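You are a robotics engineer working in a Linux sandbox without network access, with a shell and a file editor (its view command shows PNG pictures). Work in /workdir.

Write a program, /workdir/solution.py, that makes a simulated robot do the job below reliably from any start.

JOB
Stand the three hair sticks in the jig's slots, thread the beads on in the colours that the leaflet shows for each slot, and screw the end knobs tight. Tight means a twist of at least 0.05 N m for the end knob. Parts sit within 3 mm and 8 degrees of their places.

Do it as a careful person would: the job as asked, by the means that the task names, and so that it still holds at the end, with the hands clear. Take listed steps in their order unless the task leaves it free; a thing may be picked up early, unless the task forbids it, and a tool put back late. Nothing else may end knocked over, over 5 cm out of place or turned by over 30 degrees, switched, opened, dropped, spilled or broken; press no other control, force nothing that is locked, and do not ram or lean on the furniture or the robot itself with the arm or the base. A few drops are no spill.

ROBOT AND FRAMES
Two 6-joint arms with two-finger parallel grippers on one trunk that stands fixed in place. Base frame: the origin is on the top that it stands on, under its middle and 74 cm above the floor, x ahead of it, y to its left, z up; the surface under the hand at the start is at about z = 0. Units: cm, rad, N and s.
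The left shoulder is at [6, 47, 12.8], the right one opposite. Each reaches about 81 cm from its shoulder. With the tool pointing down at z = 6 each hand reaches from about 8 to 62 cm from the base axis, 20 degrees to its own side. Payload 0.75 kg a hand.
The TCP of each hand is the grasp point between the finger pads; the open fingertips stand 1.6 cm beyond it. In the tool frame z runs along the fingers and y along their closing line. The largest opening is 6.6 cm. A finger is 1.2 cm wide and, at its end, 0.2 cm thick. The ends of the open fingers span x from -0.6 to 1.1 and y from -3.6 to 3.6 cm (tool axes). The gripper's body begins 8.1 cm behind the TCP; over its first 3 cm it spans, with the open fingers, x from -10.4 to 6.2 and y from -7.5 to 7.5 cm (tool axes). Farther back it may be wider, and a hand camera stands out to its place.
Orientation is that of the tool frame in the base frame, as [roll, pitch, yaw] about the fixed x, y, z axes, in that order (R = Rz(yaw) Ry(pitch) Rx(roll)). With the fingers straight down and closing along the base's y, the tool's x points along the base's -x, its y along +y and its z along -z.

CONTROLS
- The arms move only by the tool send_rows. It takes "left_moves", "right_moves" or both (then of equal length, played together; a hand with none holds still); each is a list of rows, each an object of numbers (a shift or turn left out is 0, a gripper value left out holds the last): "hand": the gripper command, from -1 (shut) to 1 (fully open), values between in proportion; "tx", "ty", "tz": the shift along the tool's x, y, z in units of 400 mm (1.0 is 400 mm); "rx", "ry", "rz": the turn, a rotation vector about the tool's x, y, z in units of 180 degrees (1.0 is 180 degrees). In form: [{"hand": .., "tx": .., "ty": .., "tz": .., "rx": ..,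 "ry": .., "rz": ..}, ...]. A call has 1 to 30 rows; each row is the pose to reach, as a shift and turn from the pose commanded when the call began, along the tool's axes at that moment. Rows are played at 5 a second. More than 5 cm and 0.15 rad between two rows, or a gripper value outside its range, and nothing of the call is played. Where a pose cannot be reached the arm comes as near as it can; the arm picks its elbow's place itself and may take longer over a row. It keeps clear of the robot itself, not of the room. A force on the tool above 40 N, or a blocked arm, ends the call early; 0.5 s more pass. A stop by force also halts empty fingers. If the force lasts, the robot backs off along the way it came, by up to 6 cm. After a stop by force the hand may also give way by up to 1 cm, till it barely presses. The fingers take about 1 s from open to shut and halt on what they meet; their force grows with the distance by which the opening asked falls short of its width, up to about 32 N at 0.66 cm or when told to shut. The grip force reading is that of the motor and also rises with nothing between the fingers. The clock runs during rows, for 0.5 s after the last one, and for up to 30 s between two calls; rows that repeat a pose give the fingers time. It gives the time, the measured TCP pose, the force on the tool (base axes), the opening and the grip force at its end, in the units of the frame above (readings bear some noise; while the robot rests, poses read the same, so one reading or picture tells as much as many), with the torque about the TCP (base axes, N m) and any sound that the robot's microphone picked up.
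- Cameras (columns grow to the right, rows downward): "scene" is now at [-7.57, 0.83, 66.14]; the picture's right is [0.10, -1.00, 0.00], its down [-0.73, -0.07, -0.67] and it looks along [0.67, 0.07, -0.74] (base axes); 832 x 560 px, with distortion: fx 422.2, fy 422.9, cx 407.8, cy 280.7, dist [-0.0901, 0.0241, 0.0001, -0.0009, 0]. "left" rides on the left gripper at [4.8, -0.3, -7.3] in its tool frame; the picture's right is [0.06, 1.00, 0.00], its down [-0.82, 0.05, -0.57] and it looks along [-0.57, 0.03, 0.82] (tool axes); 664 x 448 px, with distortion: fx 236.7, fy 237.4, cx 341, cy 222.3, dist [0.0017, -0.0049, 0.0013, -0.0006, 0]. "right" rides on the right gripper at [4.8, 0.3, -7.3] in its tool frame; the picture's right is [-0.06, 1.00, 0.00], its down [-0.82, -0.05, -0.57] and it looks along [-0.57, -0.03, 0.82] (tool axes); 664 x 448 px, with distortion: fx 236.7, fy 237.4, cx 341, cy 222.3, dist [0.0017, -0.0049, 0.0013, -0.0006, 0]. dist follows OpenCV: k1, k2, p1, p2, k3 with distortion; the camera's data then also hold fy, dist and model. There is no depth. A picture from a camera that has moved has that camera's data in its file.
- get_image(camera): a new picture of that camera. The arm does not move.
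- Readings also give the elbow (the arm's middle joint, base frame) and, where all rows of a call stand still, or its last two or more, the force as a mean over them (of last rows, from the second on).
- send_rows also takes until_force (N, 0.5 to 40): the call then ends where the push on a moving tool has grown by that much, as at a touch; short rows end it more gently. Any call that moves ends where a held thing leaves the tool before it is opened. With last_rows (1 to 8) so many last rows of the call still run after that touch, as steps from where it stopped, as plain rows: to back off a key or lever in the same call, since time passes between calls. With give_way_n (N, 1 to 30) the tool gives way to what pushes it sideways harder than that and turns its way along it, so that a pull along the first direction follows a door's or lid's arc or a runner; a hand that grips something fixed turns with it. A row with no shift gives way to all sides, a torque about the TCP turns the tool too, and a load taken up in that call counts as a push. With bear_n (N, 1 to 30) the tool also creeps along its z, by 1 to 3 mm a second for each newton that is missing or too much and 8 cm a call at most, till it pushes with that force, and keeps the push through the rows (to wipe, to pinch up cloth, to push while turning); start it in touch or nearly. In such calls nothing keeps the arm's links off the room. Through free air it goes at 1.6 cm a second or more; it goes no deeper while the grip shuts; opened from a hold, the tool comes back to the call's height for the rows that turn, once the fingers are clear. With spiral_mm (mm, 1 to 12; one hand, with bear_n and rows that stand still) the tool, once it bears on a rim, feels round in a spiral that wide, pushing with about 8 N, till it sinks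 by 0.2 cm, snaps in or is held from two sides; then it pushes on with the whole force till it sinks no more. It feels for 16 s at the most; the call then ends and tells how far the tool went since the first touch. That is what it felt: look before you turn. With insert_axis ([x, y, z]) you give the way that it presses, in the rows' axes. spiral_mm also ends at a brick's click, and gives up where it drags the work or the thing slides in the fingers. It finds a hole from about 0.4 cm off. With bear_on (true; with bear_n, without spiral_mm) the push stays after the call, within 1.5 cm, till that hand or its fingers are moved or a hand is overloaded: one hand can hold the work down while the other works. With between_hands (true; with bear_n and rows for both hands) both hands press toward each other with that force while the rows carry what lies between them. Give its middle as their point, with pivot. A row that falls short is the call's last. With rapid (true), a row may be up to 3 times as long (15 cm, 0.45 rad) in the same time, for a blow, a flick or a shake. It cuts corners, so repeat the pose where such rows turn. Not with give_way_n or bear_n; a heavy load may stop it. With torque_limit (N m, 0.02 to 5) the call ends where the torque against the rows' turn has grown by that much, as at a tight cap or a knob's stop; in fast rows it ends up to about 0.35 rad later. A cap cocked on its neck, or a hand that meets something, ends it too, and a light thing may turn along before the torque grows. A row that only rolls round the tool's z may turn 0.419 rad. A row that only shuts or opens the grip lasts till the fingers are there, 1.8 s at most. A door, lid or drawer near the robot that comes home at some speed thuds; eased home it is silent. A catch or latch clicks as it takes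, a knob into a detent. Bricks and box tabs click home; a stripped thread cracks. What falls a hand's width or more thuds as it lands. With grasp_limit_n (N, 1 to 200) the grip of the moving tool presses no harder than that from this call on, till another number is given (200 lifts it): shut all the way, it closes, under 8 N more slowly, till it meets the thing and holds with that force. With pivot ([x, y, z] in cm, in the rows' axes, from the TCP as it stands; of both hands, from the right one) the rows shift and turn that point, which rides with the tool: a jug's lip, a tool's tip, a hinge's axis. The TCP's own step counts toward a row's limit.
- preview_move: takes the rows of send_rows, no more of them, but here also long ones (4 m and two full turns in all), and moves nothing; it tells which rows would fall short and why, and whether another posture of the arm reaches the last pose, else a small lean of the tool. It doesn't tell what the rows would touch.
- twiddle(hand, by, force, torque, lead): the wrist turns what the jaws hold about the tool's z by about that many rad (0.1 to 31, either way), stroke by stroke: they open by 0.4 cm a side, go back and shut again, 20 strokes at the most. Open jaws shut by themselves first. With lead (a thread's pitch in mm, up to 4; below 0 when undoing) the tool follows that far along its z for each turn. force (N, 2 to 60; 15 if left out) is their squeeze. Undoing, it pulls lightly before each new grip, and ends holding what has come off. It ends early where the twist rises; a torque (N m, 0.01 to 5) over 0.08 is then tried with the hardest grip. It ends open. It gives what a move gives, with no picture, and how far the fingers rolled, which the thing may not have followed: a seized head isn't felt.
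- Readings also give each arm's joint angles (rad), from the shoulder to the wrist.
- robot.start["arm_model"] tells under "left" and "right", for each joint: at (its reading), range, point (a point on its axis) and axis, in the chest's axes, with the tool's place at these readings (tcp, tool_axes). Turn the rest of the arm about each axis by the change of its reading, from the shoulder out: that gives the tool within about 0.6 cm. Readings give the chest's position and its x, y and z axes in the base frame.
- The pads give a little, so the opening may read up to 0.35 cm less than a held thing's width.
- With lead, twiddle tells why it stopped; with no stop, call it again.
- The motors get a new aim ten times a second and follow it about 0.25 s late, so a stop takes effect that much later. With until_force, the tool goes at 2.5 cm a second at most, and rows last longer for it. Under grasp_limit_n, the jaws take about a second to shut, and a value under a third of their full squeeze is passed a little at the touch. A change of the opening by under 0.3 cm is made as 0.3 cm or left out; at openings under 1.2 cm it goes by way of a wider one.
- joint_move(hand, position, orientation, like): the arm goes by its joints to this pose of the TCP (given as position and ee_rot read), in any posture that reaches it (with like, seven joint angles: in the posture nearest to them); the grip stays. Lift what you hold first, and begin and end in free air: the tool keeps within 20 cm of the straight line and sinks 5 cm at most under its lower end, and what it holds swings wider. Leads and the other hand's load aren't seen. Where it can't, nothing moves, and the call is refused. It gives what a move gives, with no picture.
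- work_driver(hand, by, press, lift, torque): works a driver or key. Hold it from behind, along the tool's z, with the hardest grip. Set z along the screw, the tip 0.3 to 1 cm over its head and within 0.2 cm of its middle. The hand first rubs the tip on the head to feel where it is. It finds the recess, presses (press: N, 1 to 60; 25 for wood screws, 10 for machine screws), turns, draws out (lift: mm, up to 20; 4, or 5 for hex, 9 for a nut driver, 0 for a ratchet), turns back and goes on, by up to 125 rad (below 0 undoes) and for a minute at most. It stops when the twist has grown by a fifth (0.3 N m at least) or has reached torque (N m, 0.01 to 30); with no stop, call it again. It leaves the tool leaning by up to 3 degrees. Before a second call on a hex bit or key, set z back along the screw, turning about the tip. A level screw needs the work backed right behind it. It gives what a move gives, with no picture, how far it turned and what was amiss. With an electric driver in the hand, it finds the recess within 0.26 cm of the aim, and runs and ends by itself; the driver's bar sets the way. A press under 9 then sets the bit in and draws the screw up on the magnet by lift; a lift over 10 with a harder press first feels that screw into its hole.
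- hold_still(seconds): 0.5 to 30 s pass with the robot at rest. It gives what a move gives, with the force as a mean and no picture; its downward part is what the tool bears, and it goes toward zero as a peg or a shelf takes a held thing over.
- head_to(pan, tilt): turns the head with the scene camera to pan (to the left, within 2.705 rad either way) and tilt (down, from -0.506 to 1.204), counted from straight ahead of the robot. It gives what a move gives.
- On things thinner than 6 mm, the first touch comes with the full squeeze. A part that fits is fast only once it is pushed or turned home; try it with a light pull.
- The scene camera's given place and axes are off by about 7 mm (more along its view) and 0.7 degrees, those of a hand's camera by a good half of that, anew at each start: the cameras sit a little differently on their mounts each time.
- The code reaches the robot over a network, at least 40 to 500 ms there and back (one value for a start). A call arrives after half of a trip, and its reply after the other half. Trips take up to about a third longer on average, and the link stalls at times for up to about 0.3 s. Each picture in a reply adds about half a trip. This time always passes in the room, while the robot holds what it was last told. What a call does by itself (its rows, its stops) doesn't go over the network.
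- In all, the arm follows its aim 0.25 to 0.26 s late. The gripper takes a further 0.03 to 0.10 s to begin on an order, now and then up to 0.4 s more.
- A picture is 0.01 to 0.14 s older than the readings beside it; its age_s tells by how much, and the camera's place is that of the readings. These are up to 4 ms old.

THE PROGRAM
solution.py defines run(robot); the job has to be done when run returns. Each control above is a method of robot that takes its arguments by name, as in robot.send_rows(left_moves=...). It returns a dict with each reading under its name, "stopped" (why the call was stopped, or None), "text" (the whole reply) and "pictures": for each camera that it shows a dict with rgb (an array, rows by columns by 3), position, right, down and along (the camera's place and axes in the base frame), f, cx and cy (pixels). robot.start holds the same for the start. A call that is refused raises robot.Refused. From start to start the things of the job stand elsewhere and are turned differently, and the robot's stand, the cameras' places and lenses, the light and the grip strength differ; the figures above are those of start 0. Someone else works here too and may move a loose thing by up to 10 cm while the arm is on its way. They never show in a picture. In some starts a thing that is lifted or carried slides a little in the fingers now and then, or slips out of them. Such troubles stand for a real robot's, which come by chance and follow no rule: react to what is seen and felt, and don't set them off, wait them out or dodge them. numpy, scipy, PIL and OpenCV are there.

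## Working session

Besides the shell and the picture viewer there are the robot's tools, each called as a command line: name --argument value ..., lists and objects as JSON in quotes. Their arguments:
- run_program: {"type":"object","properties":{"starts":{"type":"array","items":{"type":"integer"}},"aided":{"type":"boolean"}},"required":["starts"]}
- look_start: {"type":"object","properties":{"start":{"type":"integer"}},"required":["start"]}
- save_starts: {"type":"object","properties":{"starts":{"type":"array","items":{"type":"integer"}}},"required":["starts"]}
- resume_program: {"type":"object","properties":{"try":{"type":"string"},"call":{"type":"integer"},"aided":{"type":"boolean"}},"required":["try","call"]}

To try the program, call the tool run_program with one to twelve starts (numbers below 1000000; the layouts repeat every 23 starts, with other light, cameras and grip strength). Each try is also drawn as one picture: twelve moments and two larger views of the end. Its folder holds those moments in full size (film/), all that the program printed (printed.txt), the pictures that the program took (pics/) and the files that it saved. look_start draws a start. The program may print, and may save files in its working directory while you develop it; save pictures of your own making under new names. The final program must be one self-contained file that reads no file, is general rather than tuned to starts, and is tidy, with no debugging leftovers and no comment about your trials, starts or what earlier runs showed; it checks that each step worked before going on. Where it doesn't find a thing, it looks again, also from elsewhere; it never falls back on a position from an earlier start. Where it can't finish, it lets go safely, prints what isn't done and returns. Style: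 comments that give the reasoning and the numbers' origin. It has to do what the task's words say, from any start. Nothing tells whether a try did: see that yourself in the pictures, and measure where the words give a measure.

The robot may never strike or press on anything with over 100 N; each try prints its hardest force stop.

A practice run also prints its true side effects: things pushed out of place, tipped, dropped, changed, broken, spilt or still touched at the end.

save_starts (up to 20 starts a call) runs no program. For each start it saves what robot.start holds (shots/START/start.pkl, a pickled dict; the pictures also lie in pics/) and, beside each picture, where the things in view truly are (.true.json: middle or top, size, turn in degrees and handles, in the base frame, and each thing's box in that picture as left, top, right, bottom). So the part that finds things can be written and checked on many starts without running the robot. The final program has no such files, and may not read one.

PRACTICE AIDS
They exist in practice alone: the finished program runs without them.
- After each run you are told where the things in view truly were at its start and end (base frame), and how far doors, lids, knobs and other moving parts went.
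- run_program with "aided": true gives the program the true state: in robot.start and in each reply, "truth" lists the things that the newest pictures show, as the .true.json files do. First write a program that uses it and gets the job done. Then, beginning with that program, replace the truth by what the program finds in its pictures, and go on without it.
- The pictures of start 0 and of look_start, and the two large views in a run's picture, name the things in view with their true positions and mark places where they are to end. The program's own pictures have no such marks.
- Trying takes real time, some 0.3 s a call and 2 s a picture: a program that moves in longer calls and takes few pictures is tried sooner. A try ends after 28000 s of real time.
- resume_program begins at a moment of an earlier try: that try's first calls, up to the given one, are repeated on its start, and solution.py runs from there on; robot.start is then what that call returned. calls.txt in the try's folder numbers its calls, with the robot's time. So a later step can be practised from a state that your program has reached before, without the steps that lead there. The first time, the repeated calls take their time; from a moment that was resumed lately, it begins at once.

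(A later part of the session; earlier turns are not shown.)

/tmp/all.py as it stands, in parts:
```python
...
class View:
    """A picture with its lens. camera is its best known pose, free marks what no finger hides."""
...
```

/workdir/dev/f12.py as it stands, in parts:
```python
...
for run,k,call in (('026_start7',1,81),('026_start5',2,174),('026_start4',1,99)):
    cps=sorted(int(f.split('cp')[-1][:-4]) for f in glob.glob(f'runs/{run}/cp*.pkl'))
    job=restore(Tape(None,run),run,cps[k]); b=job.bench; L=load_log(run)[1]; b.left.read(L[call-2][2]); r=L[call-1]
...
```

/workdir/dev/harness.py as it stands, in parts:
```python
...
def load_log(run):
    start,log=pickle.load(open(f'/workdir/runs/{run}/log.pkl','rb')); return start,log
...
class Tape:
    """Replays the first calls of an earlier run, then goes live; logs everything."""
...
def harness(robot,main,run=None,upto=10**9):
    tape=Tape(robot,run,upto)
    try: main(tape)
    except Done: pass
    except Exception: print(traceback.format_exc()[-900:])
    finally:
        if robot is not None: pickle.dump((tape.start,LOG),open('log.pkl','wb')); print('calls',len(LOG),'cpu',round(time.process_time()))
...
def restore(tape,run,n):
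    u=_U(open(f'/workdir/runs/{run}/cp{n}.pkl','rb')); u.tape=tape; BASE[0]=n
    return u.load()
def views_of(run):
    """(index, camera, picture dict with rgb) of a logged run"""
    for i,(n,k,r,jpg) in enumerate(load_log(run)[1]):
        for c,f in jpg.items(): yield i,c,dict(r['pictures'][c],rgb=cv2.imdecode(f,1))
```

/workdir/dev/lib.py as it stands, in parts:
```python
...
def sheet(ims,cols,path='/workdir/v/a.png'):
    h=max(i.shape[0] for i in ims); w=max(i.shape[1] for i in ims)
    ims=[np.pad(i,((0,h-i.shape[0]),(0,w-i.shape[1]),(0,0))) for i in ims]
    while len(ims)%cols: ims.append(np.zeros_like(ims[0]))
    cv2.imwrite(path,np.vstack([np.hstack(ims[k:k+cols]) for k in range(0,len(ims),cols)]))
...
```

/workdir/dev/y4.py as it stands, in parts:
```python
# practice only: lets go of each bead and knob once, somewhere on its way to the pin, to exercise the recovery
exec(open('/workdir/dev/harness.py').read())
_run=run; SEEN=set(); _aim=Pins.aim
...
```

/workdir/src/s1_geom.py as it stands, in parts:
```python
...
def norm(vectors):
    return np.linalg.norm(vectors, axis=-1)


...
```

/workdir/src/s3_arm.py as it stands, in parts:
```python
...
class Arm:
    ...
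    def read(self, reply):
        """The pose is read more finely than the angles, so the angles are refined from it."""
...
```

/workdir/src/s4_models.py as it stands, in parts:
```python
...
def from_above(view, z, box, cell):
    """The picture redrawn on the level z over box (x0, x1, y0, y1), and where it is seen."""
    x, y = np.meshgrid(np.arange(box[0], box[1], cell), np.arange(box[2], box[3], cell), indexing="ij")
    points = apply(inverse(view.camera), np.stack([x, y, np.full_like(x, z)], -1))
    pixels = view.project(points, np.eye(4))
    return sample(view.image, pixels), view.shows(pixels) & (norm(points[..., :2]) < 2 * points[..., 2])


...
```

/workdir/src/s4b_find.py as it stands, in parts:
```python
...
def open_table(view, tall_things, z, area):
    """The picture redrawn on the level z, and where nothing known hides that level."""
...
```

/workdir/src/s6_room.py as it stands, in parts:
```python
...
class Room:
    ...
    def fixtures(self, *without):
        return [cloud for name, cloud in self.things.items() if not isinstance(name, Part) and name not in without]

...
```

run_program --starts '[1,4,6,11]' --aided true

```text
start 1: the program ran to its end; ended at 1462 s after 888 calls; force stops 0; side effects: hs bead02 on the floor; picture: runs/029_start1/film.png
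truly, at the start (base frame, cm): hair stick middle [28.7, 40.4, 8.6], turned -67.0 degrees; green bead middle [29.7, -8.6, 0.6], turned 159.0 degrees; white bead middle [34.3, 33.4, 0.6], turned 71.0 degrees; pink bead middle [26.9, -4.0, 0.6], turned 169.0 degrees; white bead middle [45.5, 40.6, 0.6], turned -120.0 degrees; hair stick middle [33.3, 40.6, 8.6], turned -132.0 degrees; blue bead middle [24.1, 16.4, 0.6], turned -117.0 degrees; yellow bead middle [38.5, -1.7, 0.6], turned 146.0 degrees; blue bead middle [24.1, 27.7, 0.6], turned 27.0 degrees; white bead middle [33.8, -7.1, 0.6], turned -178.0 degrees; hair stick middle [38.2, 40.5, 8.6], turned -22.0 degrees; pink bead middle [34.3, 47.1, 0.6], turned -3.0 degrees; green bead middle [43.4, 13.1, 0.6], turned -30.0 degrees; yellow bead middle [13.8, 35.1, 0.6], turned 158.0 degrees; pink bead middle [18.9, 29.5, 0.6], turned 41.0 degrees; end knob middle [46.6, 8.8, 0.7], turned -61.0 degrees
truly, at the end (base frame, cm): hair stick middle [33.0, 11.2, 9.0], turned -90.0 degrees; green bead middle [33.0, 11.2, 13.2], turned -180.0 degrees; white bead middle [26.2, 29.2, 0.8], turned -15.0 degrees; white bead middle [45.5, 40.6, 0.6], turned -120.0 degrees; hair stick middle [33.0, 17.0, 9.0], turned -90.0 degrees; blue bead middle [24.1, 16.6, 0.6], turned -118.0 degrees; yellow bead middle [29.5, 0.8, 0.6], turned -92.0 degrees; blue bead middle [33.1, 17.0, 12.0], turned 180.0 degrees; white bead middle [33.8, -7.1, 0.6], turned -178.0 degrees; hair stick middle [32.9, 22.8, 9.0], turned -90.0 degrees; pink bead middle [29.4, 21.1, 1.8], turned -2.0 degrees; green bead middle [32.8, 22.8, 12.0], turned 0.0 degrees; yellow bead middle [33.0, 16.9, 13.2], turned -110.0 degrees; pink bead middle [33.0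, 11.2, 12.0], turned 102.0 degrees; end knob middle [46.6, 8.8, 0.7], turned -61.0 degrees; end knob middle [31.0, -1.8, 0.7], turned -107.0 degrees
While trying to thread bead 1 in slot 1: practice drop.
While trying to thread bead 1 in slot 2: practice drop.
While trying to thread bead 1 in slot 3: practice drop.
While trying to thread bead 2 in slot 1: practice drop.
While trying to thread bead 2 in slot 2: practice drop.
While trying to thread bead 2 in slot 3: practice drop.
While trying to thread bead 3 in slot 1: practice drop.
While trying to thread bead 3 in slot 1: no pink part could be taken.
While trying to thread bead 3 in slot 1: no pink part could be taken.
While trying to thread bead 3 in slot 1: no pink part could be taken.
While trying to thread bead 3 in slot 1: no pink part could be taken.
While trying to thread bead 3 in slot 1: no pink part could be taken.
While trying to thread bead 3 in slot 1: no pink part could be taken.
Not done: thread bead 3 in slot 1; thread bead 3 in slot 2; thread bead 3 in slot 3; thread bead 4 in slot 1; thread bead 4 in slot 2; thread bead 4 in slot 3; screw the knob tight in slot 1; screw the knob tight in slot 2; screw the knob tight in slot 3; set the stick in slot 1 upright; set the stick in slot 2 upright; set the stick in slot 3 upright
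calls 888 cpu 138

start 4: the program ran to its end; ended at 1789 s after 1040 calls; force stops 0; side effects: none; picture: runs/029_start4/film.png
truly, at the start (base frame, cm): hair stick middle [28.9, 39.6, 8.6], turned -68.0 degrees; green bead middle [42.5, 13.0, 0.6], turned -93.0 degrees; white bead middle [24.9, 8.4, 0.6], turned -78.0 degrees; pink bead middle [28.9, -2.2, 0.6], turned 28.0 degrees; white bead middle [42.7, 18.6, 0.6], turned 171.0 degrees; hair stick middle [33.5, 39.8, 8.6], turned -133.0 degrees; blue bead middle [41.0, 9.3, 0.6], turned -76.0 degrees; yellow bead middle [24.5, -7.2, 0.6], turned 152.0 degrees; blue bead middle [25.5, 32.4, 0.6], turned -150.0 degrees; white bead middle [37.9, 1.8, 0.6], turned -89.0 degrees; hair stick middle [38.4, 39.7, 8.6], turned -23.0 degrees; pink bead middle [34.8, 29.8, 0.6], turned 17.0 degrees; green bead middle [19.0, -0.7, 0.6], turned 71.0 degrees; yellow bead middle [26.0, 47.3, 0.6], turned 129.0 degrees; pink bead middle [40.2, 25.4, 0.6], turned 153.0 degrees; end knob middle [43.5, 3.1, 0.7], turned -98.0 degrees
truly, at the end (base frame, cm): hair stick middle [33.0, 11.2, 9.0], turned -90.0 degrees; green bead middle [45.0, 12.3, 0.7], turned -129.0 degrees; white bead middle [24.9, 8.4, 0.6], turned -78.0 degrees; pink bead middle [28.9, -2.2, 0.6], turned 28.0 degrees; white bead middle [39.1, 28.4, 0.6], turned -177.0 degrees; hair stick middle [33.0, 17.0, 9.0], turned -92.0 degrees; blue bead middle [33.0, 17.0, 12.0], turned -119.0 degrees; yellow bead middle [33.0, 17.0, 13.2], turned 1.0 degrees; blue bead middle [25.5, 32.4, 0.6], turned -148.0 degrees; white bead middle [33.2, 22.5, 13.2], turned -33.0 degrees; hair stick middle [33.1, 22.7, 9.0], turned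 90.0 degrees; pink bead middle [33.0, 11.2, 12.0], turned -88.0 degrees; green bead middle [33.2, 22.7, 12.0], turned -178.0 degrees; yellow bead middle [26.0, 47.3, 0.6], turned 129.0 degrees; pink bead middle [27.8, 17.9, 0.8], turned 90.0 degrees; end knob middle [43.5, 3.1, 0.7], turned -98.0 degrees
While trying to stand a stick in slot 1: the stick was not made out in the hand.
While trying to stand a stick in slot 1: the blade was not made out.
While trying to thread bead 1 in slot 1: practice drop.
While trying to thread bead 1 in slot 2: practice drop.
While trying to thread bead 1 in slot 3: practice drop.
While trying to thread bead 2 in slot 1: practice drop.
While trying to thread bead 2 in slot 2: practice drop.
While trying to thread bead 2 in slot 3: no green part could be taken.
While trying to thread bead 2 in slot 3: no green part could be taken.
While trying to thread bead 2 in slot 3: no green part could be taken.
While trying to thread bead 2 in slot 3: no green part could be taken.
While trying to thread bead 2 in slot 3: no green part could be taken.
While trying to thread bead 2 in slot 3: no green part could be taken.
While trying to thread bead 2 in slot 3: no green part could be taken.
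Not done: thread bead 2 in slot 3; thread bead 3 in slot 1; thread bead 3 in slot 2; thread bead 3 in slot 3; thread bead 4 in slot 1; thread bead 4 in slot 2; thread bead 4 in slot 3; screw the knob tight in slot 1; screw the knob tight in slot 2; screw the knob tight in slot 3; set the stick in slot 1 upright; set the stick in slot 2 upright; set the stick in slot 3 upright
calls 1040 cpu 164

start 6: the program ran to its end; ended at 2130 s after 1008 calls; force stops 0; side effects: none; picture: runs/029_start6/film.png
truly, at the start (base frame, cm): hair stick middle [20.5, 38.4, 8.6], turned -50.0 degrees; green bead middle [43.8, 7.8, 0.6], turned -106.0 degrees; white bead middle [14.0, 29.3, 0.6], turned 111.0 degrees; pink bead middle [23.6, 0.2, 0.6], turned 147.0 degrees; white bead middle [36.2, 40.3, 0.6], turned -144.0 degrees; hair stick middle [24.8, 39.9, 8.6], turned -115.0 degrees; blue bead middle [44.6, 26.8, 0.6], turned -149.0 degrees; yellow bead middle [27.7, -3.6, 0.6], turned -66.0 degrees; blue bead middle [18.0, 16.6, 0.6], turned 43.0 degrees; white bead middle [34.2, 3.8, 0.6], turned 161.0 degrees; hair stick middle [29.6, 41.3, 8.6], turned -5.0 degrees; pink bead middle [24.1, 24.8, 0.6], turned 94.0 degrees; green bead middle [44.4, 19.0, 0.6], turned -133.0 degrees; yellow bead middle [25.8, 5.3, 0.6], turned -11.0 degrees; pink bead middle [20.7, 28.6, 0.6], turned 174.0 degrees; end knob middle [39.5, 2.0, 0.7], turned -74.0 degrees
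truly, at the end (base frame, cm): hair stick middle [33.0, 11.2, 9.0], turned -94.0 degrees; green bead middle [33.1, 22.6, 12.0], turned 1.0 degrees; white bead middle [14.0, 29.3, 0.6], turned 111.0 degrees; pink bead middle [24.9, 10.3, 0.6], turned -5.0 degrees; white bead middle [15.5, 31.5, 0.8], turned 17.0 degrees; hair stick middle [32.9, 17.0, 9.0], turned -91.0 degrees; blue bead middle [27.7, 13.9, 0.8], turned 26.0 degrees; yellow bead middle [32.8, 17.0, 13.2], turned -7.0 degrees; blue bead middle [32.9, 16.9, 12.0], turned 120.0 degrees; white bead middle [33.1, 22.5, 13.2], turned -76.0 degrees; hair stick middle [33.1, 22.7, 9.0], turned -91.0 degrees; pink bead middle [33.1, 22.6, 14.4], turned -18.0 degrees; green bead middle [33.0, 11.2, 13.2], turned 88.0 degrees; yellow bead middle [20.2, 15.6, 0.6], turned 60.0 degrees; pink bead middle [33.0, 11.2, 12.0], turned -144.0 degrees; end knob middle [39.5, 2.0, 0.7], turned -74.0 degrees
While trying to thread bead 1 in slot 1: practice drop.
While trying to thread bead 1 in slot 2: practice drop.
While trying to thread bead 1 in slot 3: practice drop.
While trying to thread bead 2 in slot 1: practice drop.
While trying to thread bead 2 in slot 2: practice drop.
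While trying to thread bead 2 in slot 3: practice drop.
While trying to thread bead 3 in slot 1: practice drop.
While trying to thread bead 3 in slot 2: no blue part could be taken.
While trying to thread bead 3 in slot 2: no blue part could be taken.
While trying to thread bead 3 in slot 2: no blue part could be taken.
While trying to thread bead 3 in slot 2: no blue part could be taken.
While trying to thread bead 3 in slot 2: no blue part could be taken.
While trying to thread bead 3 in slot 2: no blue part could be taken.
While trying to thread bead 3 in slot 2: no blue part could be taken.
Not done: thread bead 3 in slot 2; thread bead 3 in slot 3; thread bead 4 in slot 1; thread bead 4 in slot 2; thread bead 4 in slot 3; screw the knob tight in slot 1; screw the knob tight in slot 2; screw the knob tight in slot 3; set the stick in slot 1 upright; set the stick in slot 2 upright; set the stick in slot 3 upright
calls 1008 cpu 161

start 11: the program ran to its end; ended at 2173 s after 1249 calls; force stops 0; side effects: hs bead10 on the floor; picture: runs/029_start11/film.png
truly, at the start (base frame, cm): hair stick middle [27.4, 44.1, 8.6], turned -86.0 degrees; green bead middle [41.3, 34.3, 0.6], turned -24.0 degrees; white bead middle [30.3, 25.3, 0.6], turned 138.0 degrees; pink bead middle [25.9, 1.6, 0.6], turned 107.0 degrees; white bead middle [44.4, 30.6, 0.6], turned 99.0 degrees; hair stick middle [31.7, 42.8, 8.6], turned -151.0 degrees; blue bead middle [46.0, 13.2, 0.6], turned -71.0 degrees; yellow bead middle [23.4, -9.5, 0.6], turned 81.0 degrees; blue bead middle [20.6, 12.8, 0.6], turned 174.0 degrees; white bead middle [51.9, -7.7, 0.6], turned -173.0 degrees; hair stick middle [36.3, 41.1, 8.6], turned -41.0 degrees; pink bead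 middle [24.1, 20.3, 0.6], turned -46.0 degrees; green bead middle [22.9, 24.3, 0.6], turned -123.0 degrees; yellow bead middle [43.1, 48.4, 0.6], turned 161.0 degrees; pink bead middle [49.8, 26.1, 0.6], turned 166.0 degrees; end knob middle [44.2, 3.4, 0.7], turned 111.0 degrees
truly, at the end (base frame, cm): hair stick middle [37.9, 11.2, 9.0], turned -91.0 degrees; green bead middle [37.8, 22.7, 12.0], turned -2.0 degrees; white bead middle [37.7, 22.8, 13.2], turned -72.0 degrees; pink bead middle [29.3, 9.8, 0.6], turned 141.0 degrees; white bead middle [44.3, 30.5, 0.6], turned 94.0 degrees; hair stick middle [38.0, 16.9, 9.0], turned -89.0 degrees; yellow bead middle [22.3, 6.2, 0.6], turned 127.0 degrees; blue bead middle [38.0, 16.8, 12.0], turned -119.0 degrees; white bead middle [51.9, -7.7, 0.6], turned -173.0 degrees; hair stick middle [37.9, 22.8, 9.0], turned -90.0 degrees; pink bead middle [37.8, 11.1, 12.0], turned 13.0 degrees; green bead middle [37.8, 11.2, 13.2], turned -1.0 degrees; yellow bead middle [37.9, 16.8, 13.2], turned 157.0 degrees; pink bead middle [37.7, 22.7, 14.4], turned -48.0 degrees; end knob middle [44.2, 3.4, 0.7], turned 111.0 degrees; end knob middle [33.8, -0.9, 0.7], turned -85.0 degrees
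While trying to stand a stick in slot 1: the blade did not go into the slot.
While trying to thread bead 1 in slot 1: practice drop.
While trying to thread bead 1 in slot 1: the bead did not slide down the pin.
While trying to thread bead 1 in slot 2: practice drop.
While trying to thread bead 1 in slot 3: practice drop.
While trying to thread bead 2 in slot 1: practice drop.
While trying to thread bead 2 in slot 2: practice drop.
While trying to thread bead 2 in slot 2: the bead did not slide down the pin.
While trying to thread bead 2 in slot 3: the green part is no longer in place.
While trying to thread bead 2 in slot 3: practice drop.
While trying to thread bead 2 in slot 3: the bead did not slide down the pin.
While trying to thread bead 3 in slot 1: practice drop.
While trying to thread bead 3 in slot 2: practice drop.
While trying to thread bead 3 in slot 2: no blue part could be taken.
While trying to thread bead 3 in slot 2: no blue part could be taken.
While trying to thread bead 3 in slot 2: no blue part could be taken.
While trying to thread bead 3 in slot 2: no blue part could be taken.
While trying to thread bead 3 in slot 2: no blue part could be taken.
While trying to thread bead 3 in slot 2: no blue part could be taken.
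Not done: thread bead 3 in slot 2; thread bead 3 in slot 3; thread bead 4 in slot 1; thread bead 4 in slot 2; thread bead 4 in slot 3; screw the knob tight in slot 1; screw the knob tight in slot 2; screw the knob tight in slot 3; set the stick in slot 1 upright; set the stick in slot 2 upright; set the stick in slot 3 upright
calls 1249 cpu 151
```

```bash
cd /workdir; cat > dev/d1.py <<'E'
exec(open('/workdir/dev/harness.py').read())
import re
for run in sys.argv[1:]:
    L=load_log(run)[1]; print('#',run)
    N=open(f'runs/{run}/notes.txt').read().split('\n')
    for k,line in enumerate(N):
        m=re.match(r'(\d+)\| DROP (\w+) (.*)',line)
        if not m: continue
        i=int(m[1]); kind=m[2]
        def of(i): 
            for j in range(i,len(L)):
                if L[j][2].get('truth'): return [(tuple(t['centre']),t['tilt']) for t in L[j][2]['truth'] if kind in t['name']]
        a=of(i-8); b=of(i+6)
        nxt=next((l for l in N[k:] if '| ==' in l),'END|')
        print(i,kind,m[3],'->',[x for x in b if all(norm(np.subtract(x[0],y[0]))>.3 for y in a)],'done',nxt.split('|')[0])
E
python3 dev/d1.py 029_start1 029_start4 029_start6 029_start11
```

```text
# 029_start1
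258 green [26.62  1.14  9.86] -> [((20.9, -0.6, 0.6), 0)] done 287
300 blue [24.74 16.    9.13] -> [] done 330
344 pink [33.55 10.83 22.86] -> [((-100.6, 14.2, -73.4), 180)] done 373
385 white [30.88 24.7  21.31] -> [] done 388
416 yellow [28.27  2.3   7.72] -> [((29.5, 0.8, 0.6), 180)] done 448
460 green [25.58 13.64 22.77] -> [((18.1, 7.0, 0.6), 180)] done 490
503 pink [33.89 22.29 22.9 ] -> [((29.4, 21.1, 1.8), 0)] done END
# 029_start4
371 green [42.64 13.35 19.69] -> [((45.0, 12.3, 0.7), 90)] done 400
412 blue [25.72 32.72  6.56] -> [] done 442
454 pink [27.86 16.21 22.06] -> [((27.8, 17.9, 0.8), 90)] done 483
495 white [35.1  18.3  21.85] -> [((39.1, 28.4, 0.6), 180)] done 522
537 yellow [25.01 -4.98  5.55] -> [((22.4, -2.9, 0.6), 180)] done 569
# 029_start6
236 green [44.85 19.2  14.77] -> [((41.4, 18.1, 0.7), 90)] done 265
278 blue [28.11 15.6  22.62] -> [((27.7, 13.9, 0.8), 90)] done 308
320 pink [24.73 25.36 11.19] -> [((24.5, 28.7, 0.6), 180)] done 352
365 white [32.29 22.77 23.09] -> [] done 393
407 yellow [25.07 13.91 21.69] -> [((20.2, 15.6, 0.6), 0)] done 435
470 green [41.57 25.11 19.78] -> [] done 503
515 pink [26.02  8.76 14.62] -> [((24.9, 10.3, 0.6), 180)] done 543
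# 029_start11
300 green [33.32 22.02 21.24] -> [((21.0, 25.8, 0.7), 90), ((17.3, 22.4, 0.6), 0)] done 376
388 blue [46.96 13.09 10.05] -> [((52.8, 19.7, 0.8), 90)] done 418
430 pink [37.79 17.03 22.01] -> [((51.5, 15.8, 0.6), 0)] done 458
470 white [45.57 30.95  6.28] -> [] done 501
530 yellow [27.21  4.8  12.96] -> [((22.3, 6.2, 0.6), 0), ((43.1, 48.4, 0.6), 0)] done 585
681 green [29.42 13.31 20.16] -> [((37.8, 22.7, 12.0), 179), ((12.8, 30.1, 0.7), 90)] done 755
767 pink [30.68 14.24 17.89] -> [((29.3, 9.8, 0.6), 0)] done 797
839 blue [38.25 23.45 21.28] -> [] done END
```

```bash
cd /workdir; sed -n '/== thread bead 2 in slot 3/,$p' runs/029_start4/notes.txt | cut -c1-130 | head -14; echo; sed -n '/== thread bead 3 in slot 2/,$p' runs/029_start6/notes.txt | cut -c1-130 | head -12; echo;  sed -n '/== stand a stick in slot 1/,/== thread/p' runs/029_start4/notes.txt | cut -c1-150 | grep -v " hole" | head -20;  echo; sed -n '/== stand a stick in slot 1/,/== thread/p' runs/029_start11/notes.txt | cut -c1-130 | head -24
```

```text
569| == thread bead 2 in slot 3 784.80 569
569| fetch green green 0.74 [45.  12.8] left [-2.62 -0.15]
571|   is it green False 0.26 22 0.82 [ 0.17  0.01 -0.  ] [ 0. -0.  1.]
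571|   is it green True 0.66 41 0.98 [0.15 0.04 0.11] [-0.74  0.67  0.  ]
571| fetch green green 1.00 [44.95 12.84] left [-2.62 -0.15]
573|   is it green False 0.48 40 0.48 [ 0.1  -0.1   0.01] [-0. -0.  1.]
573|   is it green True 0.70 43 0.94 [ 0.02 -0.02  0.09] [-0.81  0.58 -0.  ]
576| search green [[green 1.00 [44.96 12.82]]]
578| search green [[green 1.00 [44.96 12.82]]]
580| search green [[green 1.00 [44.96 12.82]]]
582| search green [[green 1.00 [44.96 12.82]]]
584| search green [[green 1.00 [44.96 12.82]]]
586| search green [[green 1.00 [44.96 12.82]]]
588| search green [[green 1.00 [44.96 12.82]]]

543| == thread bead 3 in slot 2 964.50 543
546| search blue [[blue 0.26 [27.  14.4]]]
548| search blue [[blue 0.32 [27.  14.4]]]
550| search blue [[blue 0.32 [27.  14.4]]]
552| search blue [[blue 0.32 [27.  14.4]]]
552| fetch blue blue 0.32 [27.  14.4] left [-2.62 -0.45]
555|   is it blue False 0.44 34 0.88 [0.08 0.13 0.  ] [-0.  0.  1.]
555|   is it blue True 0.57 35 0.97 [0.   0.18 0.15] [ 0.86  0.52 -0.  ]
555| not there blue [27.4 14.4  0.6] 0.72
558| search blue [[blue 0.72 [27.4 14.4]]]
560| search blue [[blue 0.72 [27.4 14.4]]]
560| fetch blue blue 0.72 [27.4 14.4] None None

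162| == stand a stick in slot 1 194.40 162
164| stick 0.49 46 0.49 [38.7  40.25 10.5 ] [0.01 0.04 1.  ]
167| stick 0.71 121 0.51 [38.8  40.29 10.52] [0.04 0.04 1.  ]
170| grip 1.13 32.90
198| turn 69 0.03 [0.86 0.8  0.74 0.53 0.43 0.71 0.78 0.84 0.93 0.92 0.93 0.94]
210| held [0.78] [0.26 0.   0.62] [ 0.26 -0.04 10.32]
210| point [-0.36  0.18] 0.80
213| drift 0.85 140 [-0.14  0.1  -0.12 -0.03  0.04  0.06]
217|   peck 0 [-0.23  0.2  -0.67]
221|   peck 0.12 [-0.17  0.13 -0.63]
225|   peck -0.12 [-0.3   0.18 -0.58]
230|   peck 0.25 [-0.26  0.1  -0.5 ]
234|   peck -0.25 [-0.3   0.16 -0.4 ]
238| held [0.27 0.36 0.27 0.38] [ 0.18  0.09 -0.59] [-0.18 -0.67  9.08]
238| TROUBLE the stick was not made out in the hand
251| held [0.42 0.61 0.25 0.37] [ 0.03  0.06 -0.06] [ 1.63 -1.24  9.42]
251| point [0.06 0.14] 0.76
278| turn 16 0.24 [0.03 0.77 0.73 0.53 0.62 0.73 0.8  0.93 0.96 0.95 0.98 0.98]
278| TROUBLE the blade was not made out
280| held [0.77] [ 0.03  0.04 -0.03] [ 2.57 -1.32  9.23]

158| == stand a stick in slot 1 199.00 158
160| stick 0.42 37 0.46 [37.18 41.54 10.5 ] [-0. -0.  1.]
163| stick 0.58 94 0.51 [37.17 41.58 10.49] [0.03 0.04 1.  ]
166| grip 1.17 32.90
194| turn 52 0.03 [0.86 0.94 0.93 0.83 0.75 0.66 0.42 0.62 0.74 0.79 0.9  0.95]
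206| held [0.69] [-0.02  0.02  0.98] [ 0.93 -0.   10.63]
206| point [-0.68  0.06] 0.86
209| drift 0.94 244 [ 0.03 -0.18 -0.47 -0.05  0.01 -0.05]
213|   peck 0 [-0.1   0.03 -0.34]
216| held [0.70] [-0.13  0.04  1.08] [ 0.84  0.07 10.73]
216|   depth [-0.69  0.11 -1.6 ] [ 0.58 -0.29 -0.51]
217| TROUBLE the blade did not go into the slot
230| held [0.70] [-0.2   0.04  1.31] [ 1.64 -0.09 10.84]
230| point [-0.46  0.04] 0.86
257| turn 179 0.03 [0.86 0.92 0.95 0.83 0.75 0.66 0.42 0.63 0.72 0.8  0.91 0.96]
269| held [0.70] [-0.19  0.04  1.3 ] [ 1.87 -0.13 10.77]
269| point [-0.66  0.08] 0.87
272| drift 0.91 198 [-0.35  0.27  0.79 -0.01  0.08  0.06]
278|   peck 0 [ 0.04  0.03 -0.03]
284| held [0.67] [-0.19  0.03  1.19] [ 1.51 -0.13 10.74]
284|   depth [-0.25  0.03 -0.21] [-0.05 -0.01 -4.07]
288| standing 0.56 0.46
288| == thread bead 1 in slot 1 342.80 288
```

```bash
cd /workdir; cat > dev/d2.py <<'E'
exec(open('/workdir/dev/harness.py').read())
import glob
ims=[]
for run in ('029_start1','029_start4','029_start6','029_start11','027_start7'):
    cps=sorted(int(f.split('cp')[-1][:-4]) for f in glob.glob(f'runs/{run}/cp*.pkl'))
    job=restore(Tape(None,run),run,cps[1]); b=job.bench
    i,c,p=next(x for x in views_of(run) if x[1]=='scene'); v=View(p); v.image*=b.gains['scene']
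    box=(0,62,-45,55); top,seen=from_above(v,.6,box,.2); _,s2=open_table(v,b.room.fixtures(),.8,box)
    im=np.uint8(np.clip(top*(.55+.45*s2[...,None]),0,255))[::-1,::-1,::-1].copy()
    for y in (-10,-20,-30): cv2.putText(im,str(y),(int((55-y)/.2)-10,305),0,.35,(0,255,255),1)
    ims.append(im)
sheet(ims,3)
E
python3 dev/d2.py; grep -h "search" runs/029_start1/notes.txt | tail -1 | cut -c1-300; grep -h "search" runs/029_start11/notes.txt | tail -1 | cut -c1-300;  grep -h "search" runs/029_start4/notes.txt | tail -1 | cut -c1-300
```

```text
886| search pink []
1247| search blue []
1038| search green [[green 1.00 [44.97 12.82]]]
```

View /workdir/v/a.png

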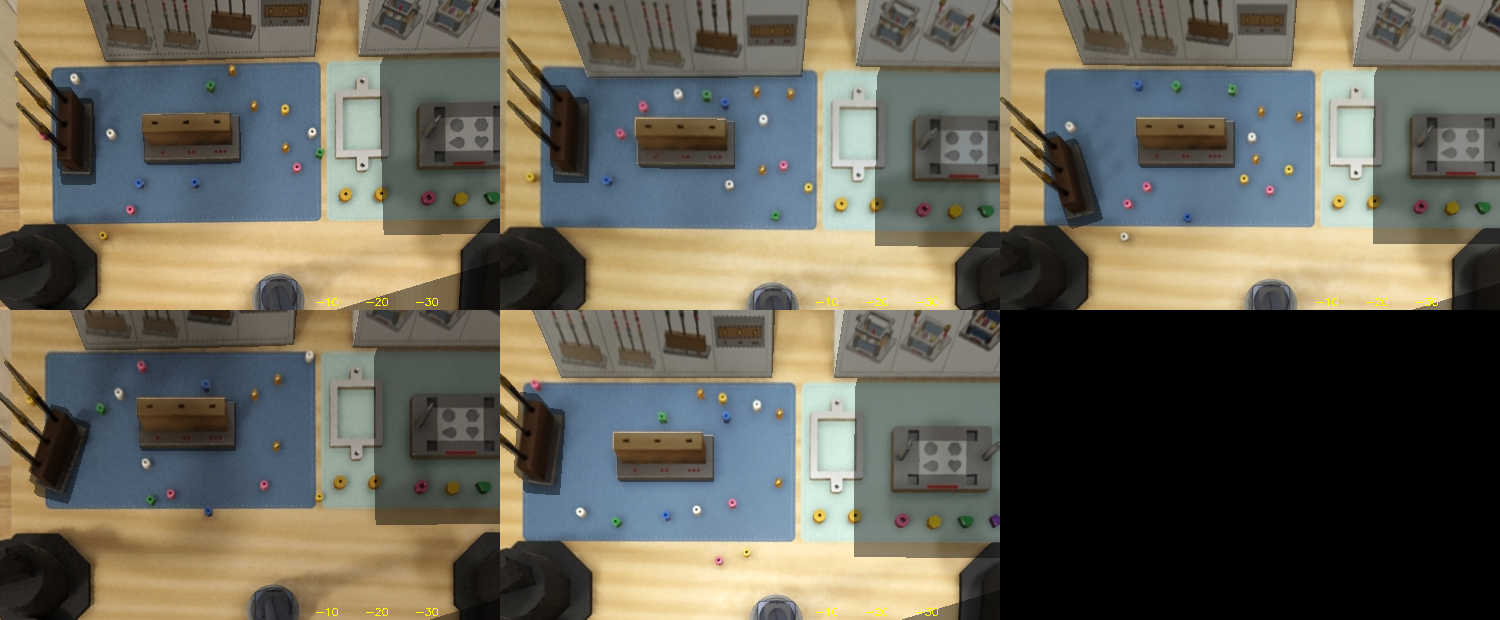

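```bash
cd /workdir; wc -l src/*.py; ls dev; ls runs | tail -20
```

```text
   100 src/s1_geom.py
   148 src/s2_view.py
   193 src/s3_arm.py
   265 src/s4_models.py
    72 src/s4b_find.py
    85 src/s5_calib.py
   109 src/s6_room.py
   186 src/s7_job.py
    53 src/s7b_leaflet.py
   237 src/s8_sticks.py
   203 src/s8b_fallen.py
   258 src/s9_parts.py
   234 src/s9b_pins.py
   120 src/s9z_run.py
  2263 total
a1.py
a2.py
a3.py
a4.py
a5.py
a6.py
arm.py
base.py
bw.pkl
cal.py
d1.py
d2.py
e1.py
e2.py
e3.py
e4.py
f0.py
f1.py
f10.py
f11.py
f12.py
f2.py
f3.py
f4.py
f5.py
f6.py
f7.py
f8.py
f8b.py
f9.py
g1.py
g2.py
g3.py
g4.py
g5.py
g6.py
g7.py
h1.py
harness.py
leaf.pkl
lib.py
p5.py
pins.pkl
pins022.pkl
r1.py
rec.py
sub.py
t1.py
t10.py
t11.py
t12.py
t13.py
t14.py
t15.py
t2.py
t3.py
t4.py
t5.py
t6.py
t7.py
t8.py
t9.py
thr.pkl
vis.py
x1.py
x2.py
x3.py
x4.py
x5.py
x6.py
x7.py
x8.py
y1.py
y2.py
y3.py
y4.py
024_start7
025_start7
026_start4
026_start5
026_start6
026_start7
027_start0
027_start10
027_start11
027_start5
027_start6
027_start7
028_start0
028_start5
028_start6
028_start7
029_start1
029_start11
029_start4
029_start6
```

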